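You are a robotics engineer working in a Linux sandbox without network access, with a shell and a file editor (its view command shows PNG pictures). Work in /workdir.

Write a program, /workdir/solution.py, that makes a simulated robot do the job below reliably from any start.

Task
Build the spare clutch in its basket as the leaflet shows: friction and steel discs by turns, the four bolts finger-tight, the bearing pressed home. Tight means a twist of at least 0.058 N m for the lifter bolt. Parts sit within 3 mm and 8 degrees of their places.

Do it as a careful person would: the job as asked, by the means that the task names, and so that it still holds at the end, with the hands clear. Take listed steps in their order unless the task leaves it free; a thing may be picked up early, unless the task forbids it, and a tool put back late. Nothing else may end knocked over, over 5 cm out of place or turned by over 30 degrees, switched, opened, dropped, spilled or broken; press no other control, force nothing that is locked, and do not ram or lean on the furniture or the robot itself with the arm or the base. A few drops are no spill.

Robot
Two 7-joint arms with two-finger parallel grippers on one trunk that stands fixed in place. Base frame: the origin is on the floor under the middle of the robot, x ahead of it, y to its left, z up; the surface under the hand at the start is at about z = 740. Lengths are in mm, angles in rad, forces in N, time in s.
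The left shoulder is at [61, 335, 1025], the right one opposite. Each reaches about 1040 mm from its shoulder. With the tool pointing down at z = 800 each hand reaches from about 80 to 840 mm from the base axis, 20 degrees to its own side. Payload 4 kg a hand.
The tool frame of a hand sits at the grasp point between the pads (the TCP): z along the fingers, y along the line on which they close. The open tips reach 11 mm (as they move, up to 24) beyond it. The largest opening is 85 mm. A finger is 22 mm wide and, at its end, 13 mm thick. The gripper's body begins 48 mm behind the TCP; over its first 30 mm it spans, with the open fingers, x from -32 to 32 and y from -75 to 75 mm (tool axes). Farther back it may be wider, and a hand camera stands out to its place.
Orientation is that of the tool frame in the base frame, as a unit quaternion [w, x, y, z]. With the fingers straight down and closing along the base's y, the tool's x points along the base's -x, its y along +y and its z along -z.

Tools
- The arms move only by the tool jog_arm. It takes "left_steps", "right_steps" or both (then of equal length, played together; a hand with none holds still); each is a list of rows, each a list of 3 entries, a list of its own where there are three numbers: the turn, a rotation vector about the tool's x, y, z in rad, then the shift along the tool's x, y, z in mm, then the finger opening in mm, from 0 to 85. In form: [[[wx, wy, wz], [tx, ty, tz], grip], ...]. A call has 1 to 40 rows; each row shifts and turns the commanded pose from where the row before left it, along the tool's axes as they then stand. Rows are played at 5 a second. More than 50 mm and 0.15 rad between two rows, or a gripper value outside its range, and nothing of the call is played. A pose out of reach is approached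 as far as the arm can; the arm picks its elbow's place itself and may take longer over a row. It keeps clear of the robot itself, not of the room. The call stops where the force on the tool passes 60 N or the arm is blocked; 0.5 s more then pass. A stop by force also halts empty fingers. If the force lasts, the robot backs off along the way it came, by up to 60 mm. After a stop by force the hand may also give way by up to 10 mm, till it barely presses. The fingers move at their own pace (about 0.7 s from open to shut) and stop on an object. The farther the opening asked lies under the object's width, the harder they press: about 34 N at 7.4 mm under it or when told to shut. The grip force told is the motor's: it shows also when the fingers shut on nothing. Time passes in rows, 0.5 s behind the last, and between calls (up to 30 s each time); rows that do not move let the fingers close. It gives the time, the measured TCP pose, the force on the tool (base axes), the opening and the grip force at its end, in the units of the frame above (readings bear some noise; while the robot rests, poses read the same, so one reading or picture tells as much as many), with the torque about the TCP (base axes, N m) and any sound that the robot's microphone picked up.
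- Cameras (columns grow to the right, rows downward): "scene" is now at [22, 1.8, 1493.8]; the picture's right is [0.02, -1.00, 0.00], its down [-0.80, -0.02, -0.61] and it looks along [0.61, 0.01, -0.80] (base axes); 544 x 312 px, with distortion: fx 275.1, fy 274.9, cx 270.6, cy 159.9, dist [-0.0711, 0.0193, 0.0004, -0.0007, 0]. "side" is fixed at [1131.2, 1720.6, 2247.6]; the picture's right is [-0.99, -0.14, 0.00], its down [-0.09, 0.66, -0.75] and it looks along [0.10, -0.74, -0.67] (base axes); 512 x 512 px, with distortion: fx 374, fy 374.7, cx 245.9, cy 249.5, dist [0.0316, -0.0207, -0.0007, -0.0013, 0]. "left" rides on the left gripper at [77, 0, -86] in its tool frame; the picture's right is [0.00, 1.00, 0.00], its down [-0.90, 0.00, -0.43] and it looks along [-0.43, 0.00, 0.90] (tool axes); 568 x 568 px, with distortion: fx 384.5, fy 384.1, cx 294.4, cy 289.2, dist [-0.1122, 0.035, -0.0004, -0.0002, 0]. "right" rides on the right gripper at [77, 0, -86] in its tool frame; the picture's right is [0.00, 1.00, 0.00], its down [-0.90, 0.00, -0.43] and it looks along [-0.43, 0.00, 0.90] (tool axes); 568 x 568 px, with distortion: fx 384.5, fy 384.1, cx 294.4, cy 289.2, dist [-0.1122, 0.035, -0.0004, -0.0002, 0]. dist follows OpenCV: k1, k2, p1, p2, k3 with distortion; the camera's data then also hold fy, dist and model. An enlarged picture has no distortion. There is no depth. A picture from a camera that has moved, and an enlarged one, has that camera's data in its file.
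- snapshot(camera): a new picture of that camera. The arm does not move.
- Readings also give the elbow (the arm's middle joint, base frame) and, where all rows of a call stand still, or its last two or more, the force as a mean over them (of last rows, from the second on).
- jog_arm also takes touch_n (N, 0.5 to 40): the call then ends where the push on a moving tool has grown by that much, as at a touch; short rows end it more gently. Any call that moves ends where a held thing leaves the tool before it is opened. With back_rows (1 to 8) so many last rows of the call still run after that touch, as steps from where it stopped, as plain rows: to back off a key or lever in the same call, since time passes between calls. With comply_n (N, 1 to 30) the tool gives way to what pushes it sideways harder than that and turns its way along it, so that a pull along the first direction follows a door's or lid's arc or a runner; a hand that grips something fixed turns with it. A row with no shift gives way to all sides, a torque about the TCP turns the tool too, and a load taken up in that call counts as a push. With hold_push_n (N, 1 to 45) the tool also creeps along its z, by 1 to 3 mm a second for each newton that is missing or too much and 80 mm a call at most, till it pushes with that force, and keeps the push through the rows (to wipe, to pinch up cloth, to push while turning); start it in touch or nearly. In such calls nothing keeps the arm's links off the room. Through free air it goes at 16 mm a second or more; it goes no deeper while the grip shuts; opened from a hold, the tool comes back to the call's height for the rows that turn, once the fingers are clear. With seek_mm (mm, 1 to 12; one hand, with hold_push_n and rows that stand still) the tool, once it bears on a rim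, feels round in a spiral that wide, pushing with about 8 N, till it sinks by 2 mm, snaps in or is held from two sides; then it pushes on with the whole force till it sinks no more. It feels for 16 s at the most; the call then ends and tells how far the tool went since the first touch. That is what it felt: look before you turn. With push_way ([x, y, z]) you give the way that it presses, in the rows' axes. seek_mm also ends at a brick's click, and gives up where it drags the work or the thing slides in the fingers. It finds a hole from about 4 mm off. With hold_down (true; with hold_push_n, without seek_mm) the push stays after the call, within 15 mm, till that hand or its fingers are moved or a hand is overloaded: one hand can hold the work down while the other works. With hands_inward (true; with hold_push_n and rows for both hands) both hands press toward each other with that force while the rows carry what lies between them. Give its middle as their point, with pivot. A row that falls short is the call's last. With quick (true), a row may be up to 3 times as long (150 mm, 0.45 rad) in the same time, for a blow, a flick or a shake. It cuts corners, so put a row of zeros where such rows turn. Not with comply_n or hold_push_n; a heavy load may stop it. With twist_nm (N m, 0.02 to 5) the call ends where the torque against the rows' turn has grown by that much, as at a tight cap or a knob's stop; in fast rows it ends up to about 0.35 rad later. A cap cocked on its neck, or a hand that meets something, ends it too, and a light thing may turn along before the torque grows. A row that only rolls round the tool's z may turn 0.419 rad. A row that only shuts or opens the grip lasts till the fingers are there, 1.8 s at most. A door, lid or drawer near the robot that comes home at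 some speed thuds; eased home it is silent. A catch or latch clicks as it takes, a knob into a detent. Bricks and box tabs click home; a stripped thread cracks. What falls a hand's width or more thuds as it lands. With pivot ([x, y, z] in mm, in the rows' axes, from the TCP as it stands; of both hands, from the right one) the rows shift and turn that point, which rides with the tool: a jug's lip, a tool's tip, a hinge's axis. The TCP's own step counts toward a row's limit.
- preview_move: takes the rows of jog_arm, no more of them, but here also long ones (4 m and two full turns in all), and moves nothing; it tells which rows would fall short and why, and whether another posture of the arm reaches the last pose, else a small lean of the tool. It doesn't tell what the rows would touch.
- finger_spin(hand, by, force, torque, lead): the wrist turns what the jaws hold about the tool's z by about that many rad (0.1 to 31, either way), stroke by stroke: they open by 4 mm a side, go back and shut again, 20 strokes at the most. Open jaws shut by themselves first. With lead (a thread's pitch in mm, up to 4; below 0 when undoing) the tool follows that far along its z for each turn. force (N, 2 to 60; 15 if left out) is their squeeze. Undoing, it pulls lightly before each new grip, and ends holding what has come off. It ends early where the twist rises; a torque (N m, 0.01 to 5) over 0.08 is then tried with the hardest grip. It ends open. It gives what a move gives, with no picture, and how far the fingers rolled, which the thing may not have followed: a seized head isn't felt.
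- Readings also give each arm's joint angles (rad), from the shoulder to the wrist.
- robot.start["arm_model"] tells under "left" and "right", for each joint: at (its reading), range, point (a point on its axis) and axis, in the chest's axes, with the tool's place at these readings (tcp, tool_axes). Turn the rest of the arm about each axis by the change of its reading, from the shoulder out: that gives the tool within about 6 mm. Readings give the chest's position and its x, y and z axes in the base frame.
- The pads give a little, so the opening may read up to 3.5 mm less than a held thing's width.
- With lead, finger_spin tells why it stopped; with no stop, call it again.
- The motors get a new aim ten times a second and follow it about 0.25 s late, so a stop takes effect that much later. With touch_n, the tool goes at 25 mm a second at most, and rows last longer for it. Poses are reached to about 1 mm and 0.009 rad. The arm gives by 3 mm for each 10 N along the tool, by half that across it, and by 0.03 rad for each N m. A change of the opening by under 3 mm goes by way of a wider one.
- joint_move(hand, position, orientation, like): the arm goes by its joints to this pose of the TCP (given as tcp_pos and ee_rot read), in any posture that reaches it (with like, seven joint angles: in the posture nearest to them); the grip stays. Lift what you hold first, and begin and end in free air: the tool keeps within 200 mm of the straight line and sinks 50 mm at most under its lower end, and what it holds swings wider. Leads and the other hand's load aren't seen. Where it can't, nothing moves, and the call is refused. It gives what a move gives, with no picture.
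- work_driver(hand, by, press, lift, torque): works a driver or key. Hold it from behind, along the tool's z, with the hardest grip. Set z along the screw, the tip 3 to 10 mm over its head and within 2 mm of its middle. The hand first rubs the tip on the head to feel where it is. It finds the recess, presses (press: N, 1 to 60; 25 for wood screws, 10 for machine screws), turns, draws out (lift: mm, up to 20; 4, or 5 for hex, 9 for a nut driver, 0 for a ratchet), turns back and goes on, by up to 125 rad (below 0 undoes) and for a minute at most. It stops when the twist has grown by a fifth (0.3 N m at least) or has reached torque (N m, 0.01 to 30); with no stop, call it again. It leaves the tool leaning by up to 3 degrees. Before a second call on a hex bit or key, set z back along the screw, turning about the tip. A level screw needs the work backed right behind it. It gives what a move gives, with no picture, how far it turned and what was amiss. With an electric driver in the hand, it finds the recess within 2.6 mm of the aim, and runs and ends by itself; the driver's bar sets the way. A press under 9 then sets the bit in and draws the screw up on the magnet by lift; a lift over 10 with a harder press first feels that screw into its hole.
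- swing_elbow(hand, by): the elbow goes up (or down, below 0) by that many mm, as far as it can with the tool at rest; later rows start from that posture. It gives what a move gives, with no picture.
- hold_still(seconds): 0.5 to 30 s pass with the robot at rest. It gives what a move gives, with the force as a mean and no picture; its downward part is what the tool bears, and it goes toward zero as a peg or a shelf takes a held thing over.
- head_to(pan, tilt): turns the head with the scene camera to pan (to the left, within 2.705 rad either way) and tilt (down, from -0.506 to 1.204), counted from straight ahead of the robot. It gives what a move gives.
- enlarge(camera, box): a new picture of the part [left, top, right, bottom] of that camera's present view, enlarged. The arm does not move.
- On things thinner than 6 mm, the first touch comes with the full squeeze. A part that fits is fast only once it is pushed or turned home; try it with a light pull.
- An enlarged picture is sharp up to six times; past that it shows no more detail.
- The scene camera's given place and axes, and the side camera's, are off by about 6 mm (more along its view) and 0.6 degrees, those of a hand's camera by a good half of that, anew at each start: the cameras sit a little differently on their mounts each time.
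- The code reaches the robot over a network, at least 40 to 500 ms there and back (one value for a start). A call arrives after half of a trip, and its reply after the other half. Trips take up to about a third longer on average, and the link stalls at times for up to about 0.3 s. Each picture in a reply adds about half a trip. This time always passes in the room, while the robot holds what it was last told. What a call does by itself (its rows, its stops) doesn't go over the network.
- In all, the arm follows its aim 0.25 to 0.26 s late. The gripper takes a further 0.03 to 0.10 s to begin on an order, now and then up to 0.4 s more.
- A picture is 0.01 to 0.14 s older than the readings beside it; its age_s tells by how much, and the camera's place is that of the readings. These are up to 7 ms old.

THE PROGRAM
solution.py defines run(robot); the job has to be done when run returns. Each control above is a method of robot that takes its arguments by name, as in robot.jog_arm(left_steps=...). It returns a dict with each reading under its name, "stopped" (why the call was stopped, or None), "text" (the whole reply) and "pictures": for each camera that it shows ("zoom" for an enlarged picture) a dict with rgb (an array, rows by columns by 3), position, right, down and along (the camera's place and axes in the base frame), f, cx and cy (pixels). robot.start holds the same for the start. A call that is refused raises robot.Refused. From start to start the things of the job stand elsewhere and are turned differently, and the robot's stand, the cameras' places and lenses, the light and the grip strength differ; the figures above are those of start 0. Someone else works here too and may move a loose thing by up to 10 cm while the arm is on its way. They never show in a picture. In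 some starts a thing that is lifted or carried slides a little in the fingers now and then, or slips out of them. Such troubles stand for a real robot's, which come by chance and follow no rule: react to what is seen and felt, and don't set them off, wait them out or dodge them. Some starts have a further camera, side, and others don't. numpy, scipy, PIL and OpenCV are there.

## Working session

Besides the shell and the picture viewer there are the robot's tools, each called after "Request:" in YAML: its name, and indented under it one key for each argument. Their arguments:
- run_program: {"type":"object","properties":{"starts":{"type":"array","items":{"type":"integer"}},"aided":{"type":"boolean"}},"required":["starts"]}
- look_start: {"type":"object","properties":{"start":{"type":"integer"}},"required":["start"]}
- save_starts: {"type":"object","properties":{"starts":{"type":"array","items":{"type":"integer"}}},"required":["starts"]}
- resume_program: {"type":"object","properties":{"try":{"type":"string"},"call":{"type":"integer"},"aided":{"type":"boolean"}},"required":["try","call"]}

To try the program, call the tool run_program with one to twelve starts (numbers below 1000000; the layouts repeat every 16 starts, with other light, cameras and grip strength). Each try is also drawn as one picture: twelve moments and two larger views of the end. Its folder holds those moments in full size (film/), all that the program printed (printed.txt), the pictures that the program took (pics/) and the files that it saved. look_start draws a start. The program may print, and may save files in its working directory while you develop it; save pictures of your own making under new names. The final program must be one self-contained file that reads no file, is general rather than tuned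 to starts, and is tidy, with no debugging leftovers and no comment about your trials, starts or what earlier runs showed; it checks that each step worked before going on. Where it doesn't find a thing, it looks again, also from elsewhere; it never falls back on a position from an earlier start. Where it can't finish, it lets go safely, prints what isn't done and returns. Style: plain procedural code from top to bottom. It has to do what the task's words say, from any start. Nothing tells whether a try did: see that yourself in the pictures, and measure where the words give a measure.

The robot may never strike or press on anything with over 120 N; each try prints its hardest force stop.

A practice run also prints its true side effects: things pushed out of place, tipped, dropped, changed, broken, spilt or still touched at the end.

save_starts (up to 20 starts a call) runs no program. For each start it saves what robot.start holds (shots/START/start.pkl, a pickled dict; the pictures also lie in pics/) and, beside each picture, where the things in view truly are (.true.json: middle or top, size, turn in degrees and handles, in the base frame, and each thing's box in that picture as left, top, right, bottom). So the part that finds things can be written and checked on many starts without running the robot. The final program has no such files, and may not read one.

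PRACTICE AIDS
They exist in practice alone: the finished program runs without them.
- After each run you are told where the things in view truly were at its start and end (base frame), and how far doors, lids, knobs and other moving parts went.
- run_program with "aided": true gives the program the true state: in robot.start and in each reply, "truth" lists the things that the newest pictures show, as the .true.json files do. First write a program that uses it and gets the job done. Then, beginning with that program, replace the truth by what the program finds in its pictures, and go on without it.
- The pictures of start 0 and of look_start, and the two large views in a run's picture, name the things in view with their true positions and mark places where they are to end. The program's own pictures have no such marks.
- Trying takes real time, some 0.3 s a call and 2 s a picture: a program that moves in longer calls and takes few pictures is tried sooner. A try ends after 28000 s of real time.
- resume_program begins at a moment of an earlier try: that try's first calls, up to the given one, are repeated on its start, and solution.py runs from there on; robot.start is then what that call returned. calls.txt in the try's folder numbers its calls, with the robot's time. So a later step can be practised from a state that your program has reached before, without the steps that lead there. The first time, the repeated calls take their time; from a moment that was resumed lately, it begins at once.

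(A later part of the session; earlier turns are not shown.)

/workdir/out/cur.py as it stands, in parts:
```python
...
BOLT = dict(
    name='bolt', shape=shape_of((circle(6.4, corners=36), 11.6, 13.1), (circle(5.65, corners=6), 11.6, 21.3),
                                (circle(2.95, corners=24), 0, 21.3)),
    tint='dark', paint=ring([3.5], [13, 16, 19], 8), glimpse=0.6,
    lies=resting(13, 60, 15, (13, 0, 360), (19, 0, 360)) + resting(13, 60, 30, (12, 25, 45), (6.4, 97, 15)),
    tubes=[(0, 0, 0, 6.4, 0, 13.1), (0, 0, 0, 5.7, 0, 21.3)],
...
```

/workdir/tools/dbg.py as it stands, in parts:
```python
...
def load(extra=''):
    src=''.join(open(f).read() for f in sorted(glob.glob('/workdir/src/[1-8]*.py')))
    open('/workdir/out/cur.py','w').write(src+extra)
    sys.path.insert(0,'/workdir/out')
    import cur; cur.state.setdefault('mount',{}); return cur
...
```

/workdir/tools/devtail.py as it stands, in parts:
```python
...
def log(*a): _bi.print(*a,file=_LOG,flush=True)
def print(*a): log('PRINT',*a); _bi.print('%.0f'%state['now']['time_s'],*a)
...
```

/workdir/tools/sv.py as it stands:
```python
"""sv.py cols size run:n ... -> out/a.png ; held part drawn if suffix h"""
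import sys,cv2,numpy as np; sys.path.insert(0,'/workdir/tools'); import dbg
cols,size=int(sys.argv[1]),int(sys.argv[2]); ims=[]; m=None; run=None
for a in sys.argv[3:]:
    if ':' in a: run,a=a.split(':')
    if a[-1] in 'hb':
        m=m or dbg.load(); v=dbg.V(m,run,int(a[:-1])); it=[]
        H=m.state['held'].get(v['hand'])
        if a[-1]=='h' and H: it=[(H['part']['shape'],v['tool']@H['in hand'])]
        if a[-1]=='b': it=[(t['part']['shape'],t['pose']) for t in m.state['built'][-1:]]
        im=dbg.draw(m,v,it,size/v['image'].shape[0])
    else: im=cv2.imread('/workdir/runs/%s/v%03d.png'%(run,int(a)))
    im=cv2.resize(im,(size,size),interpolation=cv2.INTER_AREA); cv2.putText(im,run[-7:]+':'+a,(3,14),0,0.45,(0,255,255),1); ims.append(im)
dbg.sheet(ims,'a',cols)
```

```bash
cd /workdir; for s in 3 10 12 8 6; do echo "#### $s"; n=$(grep -n "hold 0 mm" runs/018_start$s/log.txt | head -1 | cut -d: -f1); sed -n "$((n-24)),$((n))p" runs/018_start$s/log.txt | grep -v likeness | cut -c1-220; done
```

```text
#### 3
    327 800 jog r (466.0 1.5 855.9 h1.8 l1.1) w17.8/0 F[1 0 0]   
    328 802 jog r (465.5 1.3 875.7 h1.8 l1.2) w17.8/0 F[0 0 0]   
    329 803 jm r (488.7 7.3 920.7 h15.1 l10.0) w17.8/0 F[-1 -1 -1] e[ 0.3 -0.3  0.3]   
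    330 pic v081
  refine -> LIFTER (484.9 21.6 814.7 h1.0 l0.0) from (485.0 21.4 814.7 h1.6 l0.0) 0.74 T[[0.9 1.6] z[816.0, 824.0] y-89.0 t0]
  best_turn -> BOLT (466.5 1.9 816.6 h1.3 l0.5) 0.77 T[[0.6 1.8] z[817.0, 839.0] y-59.0 t0]
  inspect -> BOLT (466.5 1.9 816.6 h1.3 l0.5) seat (466.2 2.1 816.4 h1.0 l0.0) in=True T[[0.6 1.8] z[817.0, 839.0] y-59.0 t0]
== call 330 t803 cpu231 install BOLT
    331 808 jm r (388.7 -498.2 895.3 h-60.0 l10.1) w17.8/0 F[0 0 0] e[ 0.2 -0.2 -0.4]   
    332 pic v082
  notice -> BOL(387.4 -497.9 740.0 h20.5 l0.0)1.04 | 2
  find -> BOLT (387.4 -497.9 740.0 h20.5 l0.0) T[[0.4 1.1] z[740.0, 761.0] y-97.0 t0]
  choose_grip -> right w10 c0.0 (387.4 -497.9 777.8 h-39.5 l0.0)
    333 814 jm r (387.9 -495.3 824.2 h-39.4 l1.9) w17.8/0 F[-1  8  4] e[0.5 2.6 1.4] DQ0.10   
    334 816 jog r (387.7 -495.4 824.1 h-39.4 l2.0) w24.1/0 F[ 0 -1  0]   
    335 pic v083
  closer -> BOLT (385.8 -496.4 745.5 h24.7 l0.1) 0.74 T[[-1.2  2.6] z[740.0, 761.0] y-97.0 t0]
  refine -> BOLT (387.8 -498.5 740.1 h23.4 l1.3) from (387.4 -497.9 740.0 h20.5 l0.0) 0.75 T[[0.6 0.7] z[740.0, 761.0] y-97.0 t0]
  choose_grip -> right w10 c3.0 (381.7 -493.5 783.5 h-35.3 l12.1)
    336 823 jm r (381.3 -493.4 822.7 h-35.2 l12.2) w24.1/0 F[1 1 0] e[-0.4  0.1 -0.1] DQ0.36   
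    337 825 jog r (380.4 -493.2 788.1 h-35.1 l12.2) w24.1/0 F[ 0 -1  0]   
    338 827 jog r (381.1 -492.7 783.1 h-35.1 l12.2) w24.1/0 F[0 0 0]   
    339 828 jm r (381.3 -493.9 783.7 h-35.2 l12.2) w24.1/0 F[0 0 0] e[-0.4 -0.4  0.2]   
    340 829 jog r (381.3 -493.5 784.4 h-35.2 l12.2) w0.0/11 F[0 0 2]   
  TROUBLE in pick the fingers hold 0 mm instead of 10 mm
#### 10
    328 751 jog r (315.3 49.4 855.3 h-0.2 l0.2) w17.9/0 F[0 0 1]   
    329 752 jog r (315.3 49.8 875.7 h-0.2 l0.3) w17.9/0 F[0 0 0]   
    330 754 jm r (338.2 50.2 921.1 h0.0 l9.9) w17.9/0 F[0 0 0] e[0.2 0.3 0.3]   
    331 pic v081
  refine -> LIFTER (334.0 68.7 815.0 h0.2 l0.0) from (334.4 69.0 815.0 h0.2 l0.0) 0.70 T[[-0.9 -1.3] z[816.0, 824.0] y-180.0 t0]
  best_turn -> BOLT (315.6 49.0 816.7 h0.4 l0.8) 0.75 T[[-0.5 -0.8] z[817.0, 839.0] y-118.0 t0]
  inspect -> BOLT (315.6 49.0 816.7 h0.4 l0.8) seat (315.0 49.5 816.7 h0.2 l0.0) in=True T[[-0.5 -0.8] z[817.0, 839.0] y-118.0 t0]
== call 331 t754 cpu232 install BOLT
    332 758 jm r (375.9 -300.2 894.2 h-14.8 l0.4) w17.9/0 F[-1  0  0] e[ 0.1 -0.1  0.5]   
    333 pic v082
  notice -> BEA(417.5 -239.6 740.3 h0.9 l0.0)1.05 BOL(350.3 -293.1 740.3 h2.3 l0.0)1.05 | 2
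  find -> BOLT (350.3 -293.1 740.3 h2.3 l0.0) T[[-0.7 -1.1] z[740.0, 761.0] y124.0 t0]
  choose_grip -> right w10 c12.5 (350.3 -293.1 780.6 h-57.7 l0.0)
    334 768 jm r (350.1 -293.4 825.7 h-57.7 l0.0) w17.9/0 F[0 0 0] e[-0.2 -0.4  0.1]   
    335 769 jog r (350.9 -292.9 825.8 h-57.7 l0.0) w24.2/0 F[ 0  1 -1]   
    336 pic v083
  closer -> BOLT (350.3 -292.9 740.2 h4.7 l0.0) 0.76 T[[-0.7 -0.9] z[740.0, 761.0] y124.0 t0]
  refine -> BOLT (350.5 -293.4 739.8 h3.0 l1.6) from (350.3 -293.1 740.3 h2.3 l0.0) 0.76 T[[-0.6 -1.1] z[740.0, 761.0] y124.0 t0]
  choose_grip -> right w10 c12.5 (350.2 -292.9 780.4 h-55.3 l0.0)
    337 779 jm r (350.9 -292.7 826.0 h-55.3 l0.1) w24.2/0 F[0 1 0] e[0.7 0.2 0.4]   
    338 781 jog r (350.3 -292.7 785.6 h-55.4 l0.0) w24.2/0 F[2 0 1]   
    339 783 jog r (350.5 -292.5 781.6 h-55.4 l0.0) w24.2/0 F[1 0 1] STOP stopped in row 4 (right hand): the force on the tool changed by as much as was asked  
    340 784 jog r (350.5 -292.5 781.6 h-55.4 l0.0) w24.2/0 F[0 0 0]   
    341 785 jog r (350.4 -292.6 782.4 h-55.4 l0.0) w0.0/22 F[0 0 0] STOP stopped in row 1 (right hand): the held thing left the tool  
  TROUBLE in pick the fingers hold 0 mm instead of 10 mm
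#### 12
    285 729 jog r (553.2 -11.3 855.7 h120.0 l0.9) w18.2/0 F[-1  0  0]   
    286 730 jog r (554.4 -11.1 860.4 h120.0 l0.9) w18.2/0 F[ 0 -1  0]   
    287 732 jm r (547.8 10.7 921.7 h104.8 l9.8) w18.2/0 F[0 0 0] e[ 0.4 -0.3  0.6]   
    288 pic v073
  refine -> LIFTER (534.3 -30.1 815.3 h0.4 l0.0) from (534.2 -30.0 815.4 h-0.0 l0.0) 0.77 T[[-0.7 -0.1] z[816.0, 824.0] y-90.0 t0]
  best_turn -> BOLT (553.1 -10.8 816.9 h0.7 l0.9) 0.73 T[[-1.1 -0.8] z[817.0, 839.0] y-178.0 t0]
  inspect -> BOLT (553.1 -10.8 816.9 h0.7 l0.9) seat (553.2 -10.9 817.1 h0.4 l0.0) in=True T[[-1.1 -0.8] z[817.0, 839.0] y-178.0 t0]
== call 288 t732 cpu206 install BOLT
    289 735 jm r (571.0 -218.9 894.0 h105.2 l0.2) w18.2/0 F[ 1 -1  0] e[-0.1 -0.2  0. ]   
    290 pic v074
  notice -> BOL(577.9 -244.0 740.7 h-5.5 l0.0)1.14 | 4
  find -> BOLT (577.9 -244.0 740.7 h-5.5 l0.0) T[[-0.1 -1. ] z[740.0, 761.0] y174.0 t0]
  choose_grip -> right w10 c0.0 (577.9 -244.0 778.5 h114.5 l0.0)
    291 740 jm r (577.9 -244.7 823.9 h114.5 l0.3) w18.2/0 F[-1  0  1] e[-0.  -0.8  0.5]   
    292 741 jog r (578.4 -244.0 823.0 h114.5 l0.1) w24.0/0 F[0 0 0]   
    293 pic v075
  closer -> BOLT (578.7 -245.8 745.9 h-5.6 l0.1) 0.76 T[[ 0.7 -2.8] z[740.0, 761.0] y174.0 t0]
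  refine -> BOLT (577.8 -244.2 741.1 h-5.2 l0.6) from (577.9 -244.0 740.7 h-5.5 l0.0) 0.73 T[[-0.2 -1.1] z[740.0, 761.0] y174.0 t0]
  choose_grip -> right w10 c0.0 (578.7 -245.8 783.7 h114.4 l0.1)
    294 745 jm r (578.3 -246.1 823.0 h114.5 l0.1) w24.0/0 F[-1  0  0] e[-0.4 -0.3 -0.4]   
    295 748 jog r (579.3 -245.4 788.8 h114.5 l0.1) w24.0/0 F[0 0 0]   
    296 749 jog r (578.5 -245.1 784.1 h114.5 l0.1) w24.0/0 F[-1  0  0]   
    297 750 jm r (578.7 -246.5 783.2 h114.5 l0.1) w24.0/0 F[ 0 -1  0] e[ 0.  -0.7 -0.5]   
    298 752 jog r (578.7 -245.7 783.4 h114.5 l0.1) w0.0/23 F[ 0 -1  0]   
  TROUBLE in pick the fingers hold 0 mm instead of 10 mm
#### 8
    325 849 jog r (633.0 66.4 832.6 h-132.1 l11.9) w80.0/0 F[-1  0  0]   
    326 850 jog r (632.8 66.7 846.0 h-132.1 l12.0) w80.0/0 F[ 0 -1  0]   
    327 852 jm r (604.3 51.4 921.9 h-149.7 l0.1) w80.0/0 F[ 1 -1  0] e[ 0.2  0.1 -0.5]   
    328 pic v083
  refine -> CORE (634.7 69.0 784.5 h4.2 l0.0) from (634.7 68.9 784.5 h3.2 l0.0) 0.48 T[[-0.3 -1. ] z[784.0, 808.0] y-89.0 t0]
  best_turn -> LIFTER (635.2 69.0 815.0 h3.1 l0.3) 0.76 T[[-0.8 -1. ] z[816.0, 824.0] y-87.0 t0]
  inspect -> LIFTER (635.2 69.0 815.0 h3.1 l0.3) seat (634.7 69.0 815.2 h4.2 l0.0) in=True T[[-0.8 -1. ] z[816.0, 824.0] y-87.0 t0]
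== call 328 t852 cpu326 install BOLT
    329 856 jm r (583.8 -213.2 894.7 h150.1 l0.3) w80.0/0 F[1 0 1] e[-0.2  0.1  0.8]   
    330 pic v084
  notice -> BOL(606.9 -226.0 740.5 h0.6 l0.0)1.10 BOL(539.3 -275.7 740.5 h8.2 l0.0)0.95 | 5
  find -> BOLT (606.9 -226.0 740.5 h0.6 l0.0) T[[-0.1 -1. ] z[740.0, 761.0] y0.0 t0]
  choose_grip -> right w10 c3.0 (601.9 -226.1 778.5 h-179.4 l12.0)
    331 864 jm r (602.0 -226.1 823.8 h-179.7 l12.0) w80.0/0 F[0 0 0] e[ 0.1 -0.   0.2]   
    332 865 jog r (602.0 -226.3 823.8 h-179.3 l11.9) w24.0/0 F[1 0 0]   
    333 pic v085
  closer -> BOLT (608.1 -226.4 746.2 h-0.9 l0.0) 0.76 T[[ 1.1 -1.4] z[740.0, 761.0] y0.0 t0]
  refine -> BOLT (606.7 -226.2 742.4 h-0.2 l1.4) from (606.9 -226.0 740.5 h0.6 l0.0) 0.79 T[[-0.1 -1.3] z[740.0, 761.0] y0.0 t0]
  choose_grip -> right w10 c3.0 (603.2 -226.3 784.2 h179.1 l12.0)
    334 869 jm r (602.9 -226.1 823.6 h179.4 l11.9) w24.0/0 F[-1  0  0] e[-0.2  0.2  0. ]   
    335 871 jog r (603.2 -226.3 789.3 h179.3 l11.9) w24.0/0 F[0 1 0]   
    336 872 jog r (602.7 -226.4 784.7 h179.3 l11.9) w24.0/0 F[ 0  0 -1]   
    337 874 jog r (602.9 -226.2 785.2 h179.3 l11.9) w0.0/14 F[0 0 2]   
  TROUBLE in pick the fingers hold 0 mm instead of 10 mm
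#### 6
  inspect -> BOLT (565.9 -12.2 816.8 h0.1 l0.8) seat (566.2 -11.8 817.3 h0.4 l0.0) in=True T[[-0.  -0.1] z[816.0, 838.0] y2.0 t0]
== call 314 t792 cpu213 install BOLT
    315 796 jm r (724.0 -354.8 887.8 h-60.2 l0.1) w17.9/0 F[-1  0  1] e[ 0.  -0.4 -0.2]   
    316 pic v078
  notice -> BOL(684.3 -365.9 740.8 h22.5 l0.0)1.07 BOL(700.7 -325.5 746.0 h-60.3 l89.7)0.90 | 3
  find -> BOLT (700.7 -325.5 746.0 h-60.3 l89.7) T[[ 1.  -0.6] z[736.0, 757.0] y-132.0 t98]
  TROUBLE in choose_grip no hand can get at the bolt
  TROUBLE in choose_grip no hand can get at the bolt
PRINT Trying again: no hand can get at the bolt.
    317 817 jm r (697.2 -388.6 894.8 h-60.1 l0.0) w17.9/0 F[0 0 0] e[-0.3  0.3  0.6]   
    318 pic v079
  notice -> BOL(684.0 -366.4 740.8 h19.9 l0.0)1.09 BOL(700.8 -325.3 745.6 h-57.8 l89.8)0.92 | 3
  find -> BOLT (684.0 -366.4 740.8 h19.9 l0.0) T[[-0.  -0.4] z[740.0, 761.0] y22.0 t0]
  choose_grip -> right w10 c0.0 (684.0 -366.4 778.6 h-40.1 l0.0)
    319 824 jm r (684.4 -366.8 823.9 h-40.0 l0.3) w17.9/0 F[0 0 0] e[ 0.4 -0.4  0.2]   
    320 825 jog r (684.3 -366.9 823.8 h-40.1 l0.2) w23.8/0 F[ 1 -1  0]   
    321 pic v080
  closer -> BOLT (684.2 -366.4 741.0 h25.0 l0.0) 0.76 T[[ 0.2 -0.4] z[740.0, 761.0] y22.0 t0]
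  refine -> BOLT (684.3 -366.5 741.2 h23.2 l1.3) from (684.0 -366.4 740.8 h19.9 l0.0) 0.75 T[[ 0.1 -0.3] z[740.0, 761.0] y22.0 t0]
  choose_grip -> right w10 c0.0 (684.1 -366.4 778.8 h-35.0 l0.0)
    322 829 jm r (684.3 -366.7 824.1 h-34.9 l0.2) w23.8/0 F[0 0 0] e[ 0.1 -0.3  0.4]   
    323 832 jog r (683.5 -366.5 783.9 h-35.0 l0.3) w23.8/0 F[-1 -1 -1]   
    324 833 jog r (684.7 -366.6 779.6 h-35.0 l0.3) w23.8/0 F[ 0 -1  0]   
    325 835 jog r (684.6 -366.5 779.7 h-35.0 l0.3) w0.3/24 F[0 1 0]   
  TROUBLE in pick the fingers hold 0 mm instead of 10 mm
```

```bash
cd /workdir; cat > out/t1.py <<'E'
import json,glob
for s in range(16):
    seen={}
    for f in glob.glob(f'shots/{s}/pics/*.true.json'):
        d=json.load(open(f)); T=d['things'] if isinstance(d,dict) else d
        for t in T:
            if 'bolt' in t['name'] or 'spring' in t['name'] or 'bearing' in t['name']: seen[(t['name'],tuple(t['centre']))]=t
    print(s)
    for k,t in sorted(seen.items()):
        if 'bolt' in k[0]: print('   ',k,t.get('foot_top_z'),t.get('yaw'),t.get('tilt'))
E
python out/t1.py; ls runs/018_start6 | head -20; sed -n 1,60p runs/018_start6/printed.txt | cut -c1-200
```

```text
0
    ('lifter bolt', (424.0, -397.0, 751.0)) [740.0, 761.0] 94.0 0
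    ('lifter bolt', (506.0, -428.0, 751.0)) [740.0, 761.0] 153.0 0
    ('lifter bolt', (582.0, -275.0, 751.0)) [740.0, 761.0] 125.0 0
    ('lifter bolt', (640.0, -391.0, 751.0)) [740.0, 761.0] 147.0 0
1
    ('lifter bolt', (557.0, -458.0, 751.0)) [740.0, 761.0] 62.0 0
    ('lifter bolt', (648.0, -158.0, 751.0)) [740.0, 761.0] -150.0 0
    ('lifter bolt', (651.0, -379.0, 751.0)) [740.0, 761.0] 42.0 0
    ('lifter bolt', (724.0, -165.0, 751.0)) [740.0, 761.0] 8.0 0
2
    ('lifter bolt', (319.0, -176.0, 751.0)) [740.0, 761.0] 85.0 0
    ('lifter bolt', (376.0, -291.0, 751.0)) [740.0, 761.0] -175.0 0
    ('lifter bolt', (460.0, -212.0, 751.0)) [740.0, 761.0] 1.0 0
    ('lifter bolt', (547.0, -189.0, 751.0)) [740.0, 761.0] -154.0 0
3
    ('lifter bolt', (387.0, -499.0, 751.0)) [740.0, 761.0] -97.0 0
    ('lifter bolt', (460.0, -429.0, 751.0)) [740.0, 761.0] -45.0 0
    ('lifter bolt', (560.0, -435.0, 751.0)) [740.0, 761.0] 0.0 0
    ('lifter bolt', (636.0, -427.0, 751.0)) [740.0, 761.0] -99.0 0
4
    ('lifter bolt', (436.0, -219.0, 751.0)) [740.0, 761.0] -113.0 0
    ('lifter bolt', (507.0, -317.0, 751.0)) [740.0, 761.0] -46.0 0
    ('lifter bolt', (509.0, -469.0, 751.0)) [740.0, 761.0] 98.0 0
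    ('lifter bolt', (526.0, -217.0, 751.0)) [740.0, 761.0] 157.0 0
5
    ('lifter bolt', (478.0, -362.0, 751.0)) [740.0, 761.0] 169.0 0
    ('lifter bolt', (537.0, -234.0, 751.0)) [740.0, 761.0] -65.0 0
    ('lifter bolt', (662.0, -333.0, 751.0)) [740.0, 761.0] -98.0 0
    ('lifter bolt', (689.0, -386.0, 751.0)) [740.0, 761.0] -59.0 0
6
    ('lifter bolt', (510.0, -369.0, 751.0)) [740.0, 761.0] -64.0 0
    ('lifter bolt', (618.0, -316.0, 751.0)) [740.0, 761.0] 7.0 0
    ('lifter bolt', (684.0, -366.0, 751.0)) [740.0, 761.0] 22.0 0
    ('lifter bolt', (705.0, -326.0, 750.0)) [737.0, 764.0] -77.0 28
7
    ('lifter bolt', (466.0, -323.0, 751.0)) [740.0, 761.0] -44.0 0
    ('lifter bolt', (467.0, -247.0, 751.0)) [740.0, 761.0] 0.0 0
    ('lifter bolt', (507.0, -253.0, 751.0)) [740.0, 761.0] 68.0 0
    ('lifter bolt', (579.0, -286.0, 751.0)) [740.0, 761.0] 69.0 0
8
    ('lifter bolt', (539.0, -275.0, 751.0)) [740.0, 761.0] 17.0 0
    ('lifter bolt', (607.0, -225.0, 751.0)) [740.0, 761.0] 0.0 0
    ('lifter bolt', (627.0, -376.0, 751.0)) [740.0, 761.0] 67.0 0
    ('lifter bolt', (751.0, -216.0, 751.0)) [740.0, 761.0] 155.0 0
9
    ('lifter bolt', (342.0, -275.0, 751.0)) [740.0, 761.0] -48.0 0
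    ('lifter bolt', (354.0, -227.0, 751.0)) [740.0, 761.0] -50.0 0
    ('lifter bolt', (427.0, -240.0, 751.0)) [740.0, 761.0] -20.0 0
    ('lifter bolt', (535.0, -331.0, 751.0)) [740.0, 761.0] -26.0 0
10
    ('lifter bolt', (315.0, -221.0, 751.0)) [740.0, 761.0] 48.0 0
    ('lifter bolt', (351.0, -292.0, 751.0)) [740.0, 761.0] 124.0 0
    ('lifter bolt', (359.0, -241.0, 751.0)) [740.0, 761.0] -139.0 0
11
    ('lifter bolt', (416.0, -400.0, 751.0)) [740.0, 761.0] -42.0 0
    ('lifter bolt', (427.0, -202.0, 751.0)) [740.0, 761.0] 142.0 0
    ('lifter bolt', (507.0, -201.0, 751.0)) [740.0, 761.0] -72.0 0
    ('lifter bolt', (617.0, -430.0, 751.0)) [740.0, 761.0] -49.0 0
12
    ('lifter bolt', (470.0, -272.0, 751.0)) [740.0, 761.0] -164.0 0
    ('lifter bolt', (578.0, -243.0, 751.0)) [740.0, 761.0] 174.0 0
    ('lifter bolt', (595.0, -415.0, 757.0)) [746.0, 767.0] -90.0 0
    ('lifter bolt', (599.0, -366.0, 751.0)) [740.0, 761.0] -171.0 0
13
    ('lifter bolt', (457.0, -360.0, 751.0)) [740.0, 761.0] 177.0 0
    ('lifter bolt', (519.0, -410.0, 751.0)) [740.0, 761.0] -53.0 0
    ('lifter bolt', (616.0, -287.0, 751.0)) [740.0, 761.0] 115.0 0
    ('lifter bolt', (685.0, -182.0, 751.0)) [740.0, 761.0] 36.0 0
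14
    ('lifter bolt', (505.0, -337.0, 751.0)) [740.0, 761.0] -126.0 0
    ('lifter bolt', (537.0, -304.0, 751.0)) [740.0, 761.0] -160.0 0
    ('lifter bolt', (555.0, -365.0, 757.0)) [746.0, 767.0] -90.0 0
    ('lifter bolt', (741.0, -393.0, 751.0)) [740.0, 761.0] 65.0 0
15
    ('lifter bolt', (438.0, -392.0, 751.0)) [740.0, 761.0] 79.0 0
    ('lifter bolt', (473.0, -223.0, 751.0)) [740.0, 761.0] -43.0 0
    ('lifter bolt', (550.0, -334.0, 756.0)) [745.0, 768.0] -162.0 4
    ('lifter bolt', (603.0, -233.0, 751.0)) [740.0, 761.0] 48.0 0
calls.txt
ck0000.pkl
ck0022.pkl
ck0043.pkl
ck0062.pkl
ck0081.pkl
ck0102.pkl
ck0122.pkl
ck0140.pkl
ck0163.pkl
ck0183.pkl
ck0202.pkl
ck0222.pkl
ck0240.pkl
ck0258.pkl
ck0277.pkl
ck0295.pkl
ck0314.pkl
film
film.png
796 Trying again: no hand can get at the bolt.
835 Trying again: the fingers hold 0 mm instead of 10 mm.
840 Trying again: no hand can get at the bolt.
859 Trying again: no hand can get at the bolt.
1014 Trying again: the bolt is not where it was.
1039 Trying again: the fingers hold 6 mm instead of 10 mm.
1051 Trying again: the bolt is not where it was.
1109 Trying again: no hand can get at the bolt.
1362 Stopped: no bolt is to be seen. Not done: bolts set, bolts tight, bearing pressed home.
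```

```bash
cd /workdir; python tools/sv.py 4 380 018_start6:78 79 80 81 018_start10:82 83 84 85 018_start12:74 75 76 77
```

```text
(no output)
```

View /workdir/out/a.png

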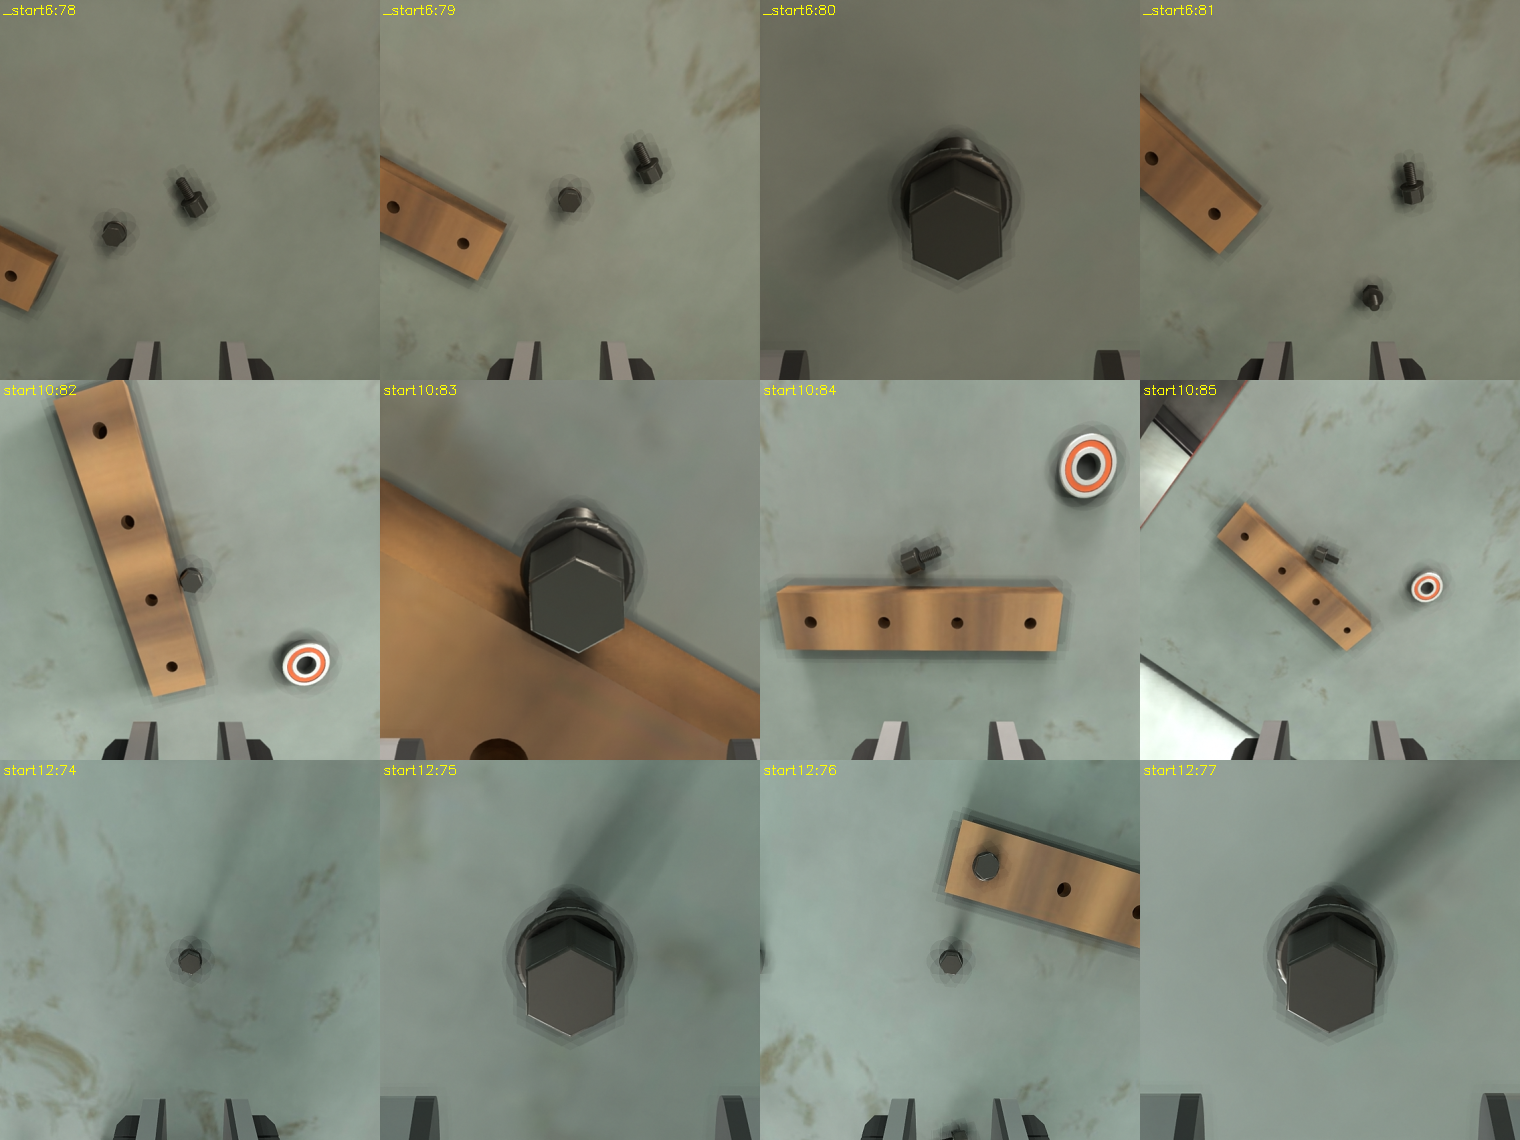

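```bash
cd /workdir; cat > out/t2.py <<'E'
import re,glob
for s in (1,2,3,4,5,6,8,10,12,13,14,15):
    L=open(f'runs/018_start{s}/log.txt').read().split('\n')
    print('#',s,[l[14:] for l in L if 'calibrate ->' in l and 'right' in l][0][:120])
    step=''
    for i,l in enumerate(L):
        if l.startswith('== '): step=l
        if step.endswith('install BOLT') and ('pick ->' in l or 'TROUBLE in pick' in l):
            cl=[k for k in L[max(0,i-25):i] if 'closer ->' in k][-1]; cg=[k for k in L[max(0,i-25):i] if 'choose_grip ->' in k][-1]
            print('  ',cl[17:100],'|',cg[22:75],'|',re.sub(r'F\[.*?\]','',L[i-2])[18:70],'|',L[i-1][18:95], 'FAIL' if 'TROUBLE' in l else '')
E
python out/t2.py
```

```text
# 1  ('right', '(584.7 70.7 740.1 h-0.0 l0.0)', array([ 0.75, -1.46,  5.19]), array([-0.28,  0.88, -0.27]))
   (647.6 -158.1 740.0 h33.8 l0.0) 0.76 T[[-0.4 -0.1] z[740.0, 761.0] y-150.0 t0] |  w10 c0.0 (647.6 -158.1 777.8 h93.8 l0.0) | (647.0 -157.7 777.2 h93.5 l0.2) w24.2/0     | (647.1 -157.8 777.4 h94.0 l0.2) w10.0/45 F[-1  0  1]    
   (723.7 -164.8 740.0 h5.0 l0.0) 0.75 T[[-0.3  0.2] z[740.0, 761.0] y8.0 t0] |  w10 c0.0 (723.7 -164.8 777.8 h125.0 l0.0) | 723.6 -164.4 777.4 h124.8 l0.1) w23.6/0  e[-0.1  0.4 | (723.6 -164.5 777.3 h124.8 l0.1) w10.3/46 F[ 0 -1  0]    
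   (651.0 -378.1 739.9 h42.2 l0.0) 0.75 T[[-0.   0.9] z[740.0, 761.0] y42.0 t0] |  w10 c0.0 (651.0 -378.1 777.7 h102.2 l0.0) | 651.0 -377.5 777.8 h102.1 l0.0) w23.4/0  e[0.  0.5 0 | (651.0 -377.6 777.6 h102.1 l0.0) w9.8/45 F[ 0 -1  0]    
   (557.1 -457.5 740.0 h1.6 l0.0) 0.80 T[[0.1 0.5] z[740.0, 761.0] y62.0 t0] |  w10 c6.0 (552.0 -449.2 777.3 h121.6 l24.0) | (551.7 -449.0 777.0 h121.4 l23.8) w23.3/0     | (551.6 -448.9 776.9 h121.4 l23.8) w10.0/45 F[0 0 1]    
# 2  ('right', '(435.9 69.3 739.6 h0.2 l0.0)', array([0.82, 0.29, 5.65]), array([ 0.86, -0.19, -0.76]))
   (461.3 -212.3 739.4 h1.5 l0.0) 0.72 T[[ 1.3 -0.3] z[740.0, 761.0] y1.0 t0] |  w10 c0.0 (461.3 -212.3 777.2 h61.5 l0.0) | (461.0 -212.2 777.4 h61.2 l0.1) w23.5/0     | (461.1 -212.1 777.7 h61.6 l0.1) w10.0/22 F[-1  0  0]    
   (376.9 -291.6 739.6 h6.0 l0.0) 0.78 T[[ 0.9 -0.6] z[740.0, 761.0] y-175.0 t0] |  w10 c18.3 (377.5 -290.2 780.9 h66.0 l12.0) | (378.2 -290.8 782.7 h66.0 l11.9) w23.9/0     | (378.2 -290.8 782.6 h66.0 l11.9) w9.9/22 F[0 0 0]    
   (547.8 -189.6 738.9 h29.6 l0.0) 0.75 T[[ 0.8 -0.6] z[740.0, 761.0] y-154.0 t0] |  w10 c0.0 (547.8 -189.6 776.7 h89.6 l0.0) | (547.6 -189.9 776.6 h89.4 l0.2) w23.7/0     | (547.6 -189.9 776.8 h89.4 l0.2) w9.9/22 F[0 0 0]    
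   (319.5 -176.7 739.6 h26.0 l0.0) 0.72 T[[ 0.5 -0.7] z[740.0, 761.0] y85.0 t0] |  w10 c0.0 (319.5 -176.7 777.4 h86.0 l0.0) |  (319.4 -177.2 778.2 h85.8 l0.3) w23.8/0     |  (319.6 -177.1 778.4 h85.8 l0.3) w10.0/22 F[-1  0  0]    
# 3  ('right', '(485.3 21.2 740.0 h-0.0 l0.0)', array([ 3.02, -0.15, -5.32]), array([ 0.38,  0.82, -0.51]))
   (461.1 -427.7 740.0 h18.9 l0.0) 0.79 T[[1.1 1.3] z[740.0, 761.0] y-45.0 t0] |  w10 c0.0 (461.1 -427.7 777.8 h-41.1 l0.0) | (461.2 -427.7 777.9 h-41.5 l0.1) w24.6/0     | (461.0 -428.0 778.0 h-40.9 l0.2) w9.8/20 F[1 0 0]    
   (561.0 -434.5 740.0 h3.7 l0.0) 0.78 T[[1.  0.5] z[740.0, 761.0] y0.0 t0] |  w10 c0.0 (561.0 -434.5 777.8 h-56.3 l0.0) | (560.8 -434.4 778.3 h-56.5 l0.2) w24.2/0     | (560.7 -434.2 777.9 h-56.5 l0.1) w10.1/21 F[-1  0  0]    
   (636.6 -426.0 740.0 h22.9 l0.0) 0.79 T[[0.6 1. ] z[740.0, 761.0] y-99.0 t0] |  w10 c0.0 (636.5 -426.0 777.8 h-37.1 l0.0) | 636.5 -425.7 777.7 h-36.8 l0.2) w24.0/0  e[-0.1  0.3 | (636.7 -425.8 778.2 h-36.8 l0.2) w9.8/21 F[0 0 1]    
   (385.8 -496.4 745.5 h24.7 l0.1) 0.74 T[[-1.2  2.6] z[740.0, 761.0] y-97.0 t0] |  w10 c3.0 (381.7 -493.5 783.5 h-35.3 l12.1) | 381.3 -493.9 783.7 h-35.2 l12.2) w24.1/0  e[-0.4 -0. | (381.3 -493.5 784.4 h-35.2 l12.2) w0.0/11 F[0 0 2]    FAIL
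   (376.6 -511.7 740.0 h-0.7 l0.0) 0.51 T[[-2.4 -2.7] z[734.0, 757.0] y-55.0 t72] |  w10 c9.0 (383.8 -499.5 775.7 h59.3 l36.0) |  (383.5 -499.8 775.9 h59.3 l36.1) w24.0/0     |  (383.4 -500.0 775.8 h59.3 l36.1) w0.0/17 F[ 0  0 -1]    FAIL
# 4  ('right', '(533.8 20.2 740.4 h0.1 l0.0)', array([-2.5 , -0.29, -1.56]), array([-0.99, -0.28,  0.02]))
   (524.7 -217.5 740.1 h36.7 l0.0) 0.74 T[[-1.3 -0.5] z[740.0, 761.0] y157.0 t0] |  w10 c0.0 (524.7 -217.5 777.9 h96.7 l0.0) | (524.5 -217.4 777.2 h96.8 l0.2) w23.6/0     | (524.7 -217.4 777.4 h96.8 l0.2) w10.0/24 F[0 0 1]    
   (434.6 -219.0 740.4 h5.0 l0.0) 0.75 T[[-1.4  0.1] z[740.0, 761.0] y-113.0 t0] |  w10 c0.0 (434.6 -218.9 778.1 h65.0 l0.0) | (434.6 -219.0 779.2 h64.8 l0.2) w24.2/0     | (434.6 -219.0 779.2 h65.3 l0.2) w10.0/24 F[0 0 0]    
   (507.2 -469.4 740.4 h39.5 l0.0) 0.78 T[[-1.8 -0.4] z[740.0, 761.0] y98.0 t0] |  w10 c0.0 (507.2 -469.4 778.2 h39.5 l0.0) | (507.3 -470.0 778.7 h39.4 l0.3) w24.0/0     | (507.3 -470.0 778.8 h39.4 l0.3) w10.2/25 F[ 0  1 -1]    
   (505.4 -316.9 739.8 h16.4 l0.0) 0.75 T[[-1.6  0.1] z[740.0, 761.0] y-46.0 t0] |  w10 c0.0 (505.4 -316.9 777.6 h-103.6 l0.0) |  (505.6 -317.2 777.7 h-103.4 l0.2) w24.0/0     |  (505.6 -317.2 777.7 h-103.4 l0.2) w10.0/25 F[0 0 0]    
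# 5  ('right', '(534.3 70.9 740.8 h-0.1 l0.0)', array([3.01, 3.21, 4.14]), array([-0.28,  0.62,  0.6 ]))
   (536.0 -232.6 740.7 h-4.5 l0.0) 0.74 T[[-1.   1.4] z[740.0, 761.0] y-65.0 t0] |  w10 c0.0 (536.0 -232.6 778.5 h-64.5 l0.0) | 536.1 -232.3 778.1 h-64.4 l0.3) w23.4/0  e[ 0.1  0.3 | (536.0 -232.4 778.0 h-64.4 l0.3) w9.9/33 F[ 0  0 -1]    
   (661.4 -331.9 740.8 h19.1 l0.0) 0.75 T[[-0.6  1.1] z[740.0, 761.0] y-98.0 t0] |  w10 c0.0 (661.4 -331.9 778.6 h-40.9 l0.0) | (661.7 -331.5 779.7 h-40.7 l0.2) w24.1/0     | (661.6 -331.5 779.9 h-40.7 l0.2) w10.0/33 F[0 0 1]    
   (477.8 -361.3 740.6 h52.4 l0.0) 0.71 T[[-0.2  0.7] z[740.0, 761.0] y169.0 t0] |  w10 c0.0 (477.8 -361.2 778.4 h-67.6 l0.0) | (477.7 -360.6 777.9 h-67.6 l0.2) w24.1/0     | (477.7 -360.6 778.1 h-67.6 l0.2) w10.0/33 F[0 0 1]    
   (688.1 -384.8 740.5 h5.3 l0.0) 0.76 T[[-0.9  1.2] z[740.0, 761.0] y-59.0 t0] |  w10 c0.0 (688.1 -384.7 778.3 h-54.7 l0.0) | (688.6 -384.9 777.5 h-54.8 l0.3) w23.9/0     | (688.7 -385.0 777.8 h-54.8 l0.3) w10.2/33 F[ 0 -1  0]    
# 6  ('right', '(585.3 -30.4 740.9 h-0.0 l0.0)', array([ 0.05,  0.88, -0.13]), array([ 0.49, -0.46,  0.15]))
   (618.9 -316.4 740.8 h9.8 l0.0) 0.77 T[[ 0.9 -0.4] z[740.0, 761.0] y7.0 t0] |  w10 c0.0 (618.9 -316.4 778.5 h-50.2 l0.0) | (618.6 -316.5 778.4 h-50.4 l0.3) w24.7/0     | (618.7 -316.5 778.8 h-50.4 l0.3) w10.1/30 F[0 0 0]    
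   (510.6 -369.4 740.9 h-7.0 l0.0) 0.78 T[[ 0.6 -0.4] z[740.0, 761.0] y-64.0 t0] |  w10 c0.0 (510.6 -369.4 778.7 h-67.0 l0.0) | (510.2 -369.0 778.9 h-67.0 l0.2) w24.2/0     | (510.1 -369.0 778.9 h-67.0 l0.2) w10.5/29 F[ 0 -1  0]    
   (684.2 -366.4 741.0 h25.0 l0.0) 0.76 T[[ 0.2 -0.4] z[740.0, 761.0] y22.0 t0] |  w10 c0.0 (684.1 -366.4 778.8 h-35.0 l0.0) | (684.7 -366.6 779.6 h-35.0 l0.3) w23.8/0     | (684.6 -366.5 779.7 h-35.0 l0.3) w0.3/24 F[0 1 0]    FAIL
   (740.7 -389.1 737.5 h13.1 l27.0) 0.49 T[[-0.5 -0.2] z[740.0, 761.0] y-80.0 t180] |  w10 c6.0 (744.9 -402.3 773.5 h-171.4 l21.8) |  (744.8 -402.0 772.8 h-171.1 l21.8) w23.9/0     |  (744.9 -402.1 773.4 h-171.1 l21.8) w5.8/28 F[0 1 1]    FAIL
# 8  ('right', '(634.7 69.0 740.5 h0.1 l0.0)', array([0.36, 1.14, 0.93]), array([-0.27, -0.7 , -0.14]))
   (608.1 -226.4 746.2 h-0.9 l0.0) 0.76 T[[ 1.1 -1.4] z[740.0, 761.0] y0.0 t0] |  w10 c3.0 (603.2 -226.3 784.2 h179.1 l12.0) | (602.7 -226.4 784.7 h179.3 l11.9) w24.0/0     | (602.9 -226.2 785.2 h179.3 l11.9) w0.0/14 F[0 0 2]    FAIL
   (750.9 -217.4 740.6 h32.4 l0.1) 0.74 T[[-0.1 -1.4] z[740.0, 761.0] y155.0 t0] |  w10 c3.0 (746.7 -220.1 778.6 h-147.6 l11.9) | 747.0 -219.9 779.2 h-147.4 l11.9) w23.8/0  e[0.3 0.2 | (746.7 -219.8 778.3 h-147.9 l12.1) w10.1/23 F[ 0 -1  0]    
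   (606.6 -226.2 740.5 h0.6 l0.0) 0.79 T[[-0.4 -1.2] z[740.0, 761.0] y0.0 t0] |  w10 c3.0 (604.2 -230.6 778.5 h-119.4 l12.0) | (604.3 -231.0 778.3 h-119.3 l12.1) w24.1/0     | (604.3 -231.1 778.3 h-119.3 l12.1) w10.4/24 F[-1  0  0]    
   (626.0 -377.1 740.2 h5.7 l0.0) 0.74 T[[-1.  -1.1] z[740.0, 761.0] y67.0 t0] |  w10 c3.0 (623.1 -373.0 778.2 h-54.3 l12.0) | 622.8 -373.3 778.5 h-54.4 l11.8) w24.0/0  e[-0.3 -0. | (622.8 -373.3 778.7 h-54.4 l12.0) w10.1/24 F[1 1 0]    
   (539.4 -275.8 740.4 h21.5 l0.0) 0.77 T[[ 0.3 -0.8] z[740.0, 761.0] y17.0 t0] |  w10 c0.0 (539.3 -275.8 778.2 h-38.5 l0.0) |  (539.2 -275.8 778.3 h-38.5 l0.3) w24.0/0     |  (539.1 -275.8 778.2 h-38.5 l0.3) w10.0/24 F[ 0 -1  0]    
# 10  ('right', '(334.1 69.0 740.3 h0.1 l0.0)', array([0.53, 2.11, 6.21]), array([-0.56, -0.53, -0.24]))
   (257.9 -174.4 740.3 h4.9 l0.0) 0.79 T[[-1.1 -0.4] z[740.0, 761.0] y-116.0 t0] |  w10 c3.0 (262.9 -174.0 778.3 h4.9 l12.0) | 262.4 -173.8 779.1 h5.1 l12.1) w23.6/0  e[-0.5  0.1  | (262.3 -173.8 779.1 h5.1 l12.1) w10.0/28 F[-1  1  0]    
   (313.6 -221.8 740.4 h51.7 l0.0) 0.76 T[[-1.4 -0.8] z[740.0, 761.0] y48.0 t0] |  w10 c0.0 (313.6 -221.8 778.2 h-8.3 l0.0) | (313.5 -221.5 779.2 h-8.3 l0.3) w24.2/0     | (313.4 -221.5 779.2 h-8.3 l0.3) w10.3/28 F[0 0 0]    
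   (358.1 -241.4 740.1 h44.2 l0.0) 0.77 T[[-0.9 -0.4] z[740.0, 761.0] y-139.0 t0] |  w10 c0.0 (358.1 -241.4 777.9 h-15.8 l0.0) | (358.5 -241.2 777.9 h-16.0 l0.4) w24.0/0     | (358.5 -241.2 777.9 h-16.0 l0.4) w10.5/27 F[ 0 -1  0]    
   (350.3 -292.9 740.2 h4.7 l0.0) 0.76 T[[-0.7 -0.9] z[740.0, 761.0] y124.0 t0] |  w10 c12.5 (350.2 -292.9 780.4 h-55.3 l0.0) | (350.5 -292.5 781.6 h-55.4 l0.0) w24.2/0     | (350.4 -292.6 782.4 h-55.4 l0.0) w0.0/22 F[0 0 0] STOP stopped in row 1 (righ FAIL
# 12  ('right', '(534.4 -31.0 740.7 h-0.2 l0.0)', array([-2.03,  3.71, -3.25]), array([-0.22, -0.73, -0.06]))
   (469.4 -272.9 740.5 h12.3 l0.1) 0.77 T[[-0.6 -1. ] z[740.0, 761.0] y-164.0 t0] |  w10 c0.0 (469.4 -273.0 778.3 h132.3 l0.1) | (469.7 -273.2 778.0 h132.5 l0.2) w24.2/0     | (469.8 -273.2 778.3 h132.5 l0.2) w10.1/29 F[ 1 -1  0]    
   (578.7 -245.8 745.9 h-5.6 l0.1) 0.76 T[[ 0.7 -2.8] z[740.0, 761.0] y174.0 t0] |  w10 c0.0 (578.7 -245.8 783.7 h114.4 l0.1) | 578.7 -246.5 783.2 h114.5 l0.1) w24.0/0  e[ 0.  -0.7 | (578.7 -245.7 783.4 h114.5 l0.1) w0.0/23 F[ 0 -1  0]    FAIL
   (598.0 -367.1 740.6 h6.4 l0.1) 0.80 T[[-1.  -1.1] z[740.0, 761.0] y-171.0 t0] |  w10 c0.0 (598.0 -367.1 778.4 h126.4 l0.1) | (598.4 -366.6 778.2 h126.4 l0.0) w24.1/0     | (598.5 -366.6 778.4 h126.4 l0.0) w10.2/29 F[0 1 0]    
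   (594.2 -416.4 746.5 h27.4 l0.0) 0.73 T[[-0.8 -1.4] z[746.0, 767.0] y-90.0 t0] |  w10 c0.0 (594.2 -416.4 784.3 h147.4 l0.0) | (594.0 -416.3 783.9 h147.6 l0.2) w24.2/0     | (594.1 -416.3 784.1 h147.6 l0.2) w10.2/29 F[0 1 0]    
# 13  ('right', '(534.6 69.6 741.2 h-0.1 l0.0)', array([-3.44, -0.21,  0.1 ]), array([-0.2 , -0.49,  0.43]))
# 14  ('right', '(534.7 21.2 739.9 h0.0 l0.0)', array([ 0.4 , -2.64,  1.09]), array([-0.49,  0.9 , -0.28]))
# 15  ('right', '(484.3 70.6 740.2 h-0.1 l0.0)', array([ 1.96, -0.04,  0.68]), array([-0.65,  0.6 , -0.12]))
   (471.7 -222.1 739.9 h20.7 l0.0) 0.75 T[[-1.3  0.9] z[740.0, 761.0] y-43.0 t0] |  w10 c0.0 (471.7 -222.1 777.7 h-39.3 l0.0) | (472.3 -222.1 777.1 h-39.5 l0.2) w24.0/0     | (472.3 -222.1 777.2 h-39.5 l0.2) w10.3/26 F[0 0 1]    
   (437.2 -391.5 740.1 h21.3 l0.0) 0.73 T[[-0.8  0.5] z[740.0, 761.0] y79.0 t0] |  w10 c0.0 (437.2 -391.5 777.9 h-38.7 l0.0) | (437.6 -390.9 778.3 h-38.6 l0.1) w24.1/0     | (437.7 -390.8 779.7 h-38.6 l0.1) w10.4/26 F[-1  0  1]    
   (549.1 -334.3 745.6 h23.1 l0.0) 0.58 T[[-0.9 -0.4] z[745.0, 768.0] y-162.0 t4] |  w10 c0.0 (549.1 -334.4 783.4 h-96.9 l0.0) | (548.9 -333.9 784.0 h-97.1 l0.2) w23.8/0     | (549.0 -334.1 784.1 h-97.1 l0.2) w10.5/26 F[ 0 -1  0]    
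   (603.3 -232.5 740.5 h45.8 l0.0) 0.72 T[[0.3 0.5] z[740.0, 761.0] y48.0 t0] |  w10 c0.0 (603.3 -232.5 778.3 h-134.2 l0.0) | 603.3 -232.9 778.2 h-134.4 l0.1) w23.9/0  e[-0.  -0. | (603.2 -232.9 778.1 h-134.4 l0.1) w10.6/26 F[0 0 0]    
```

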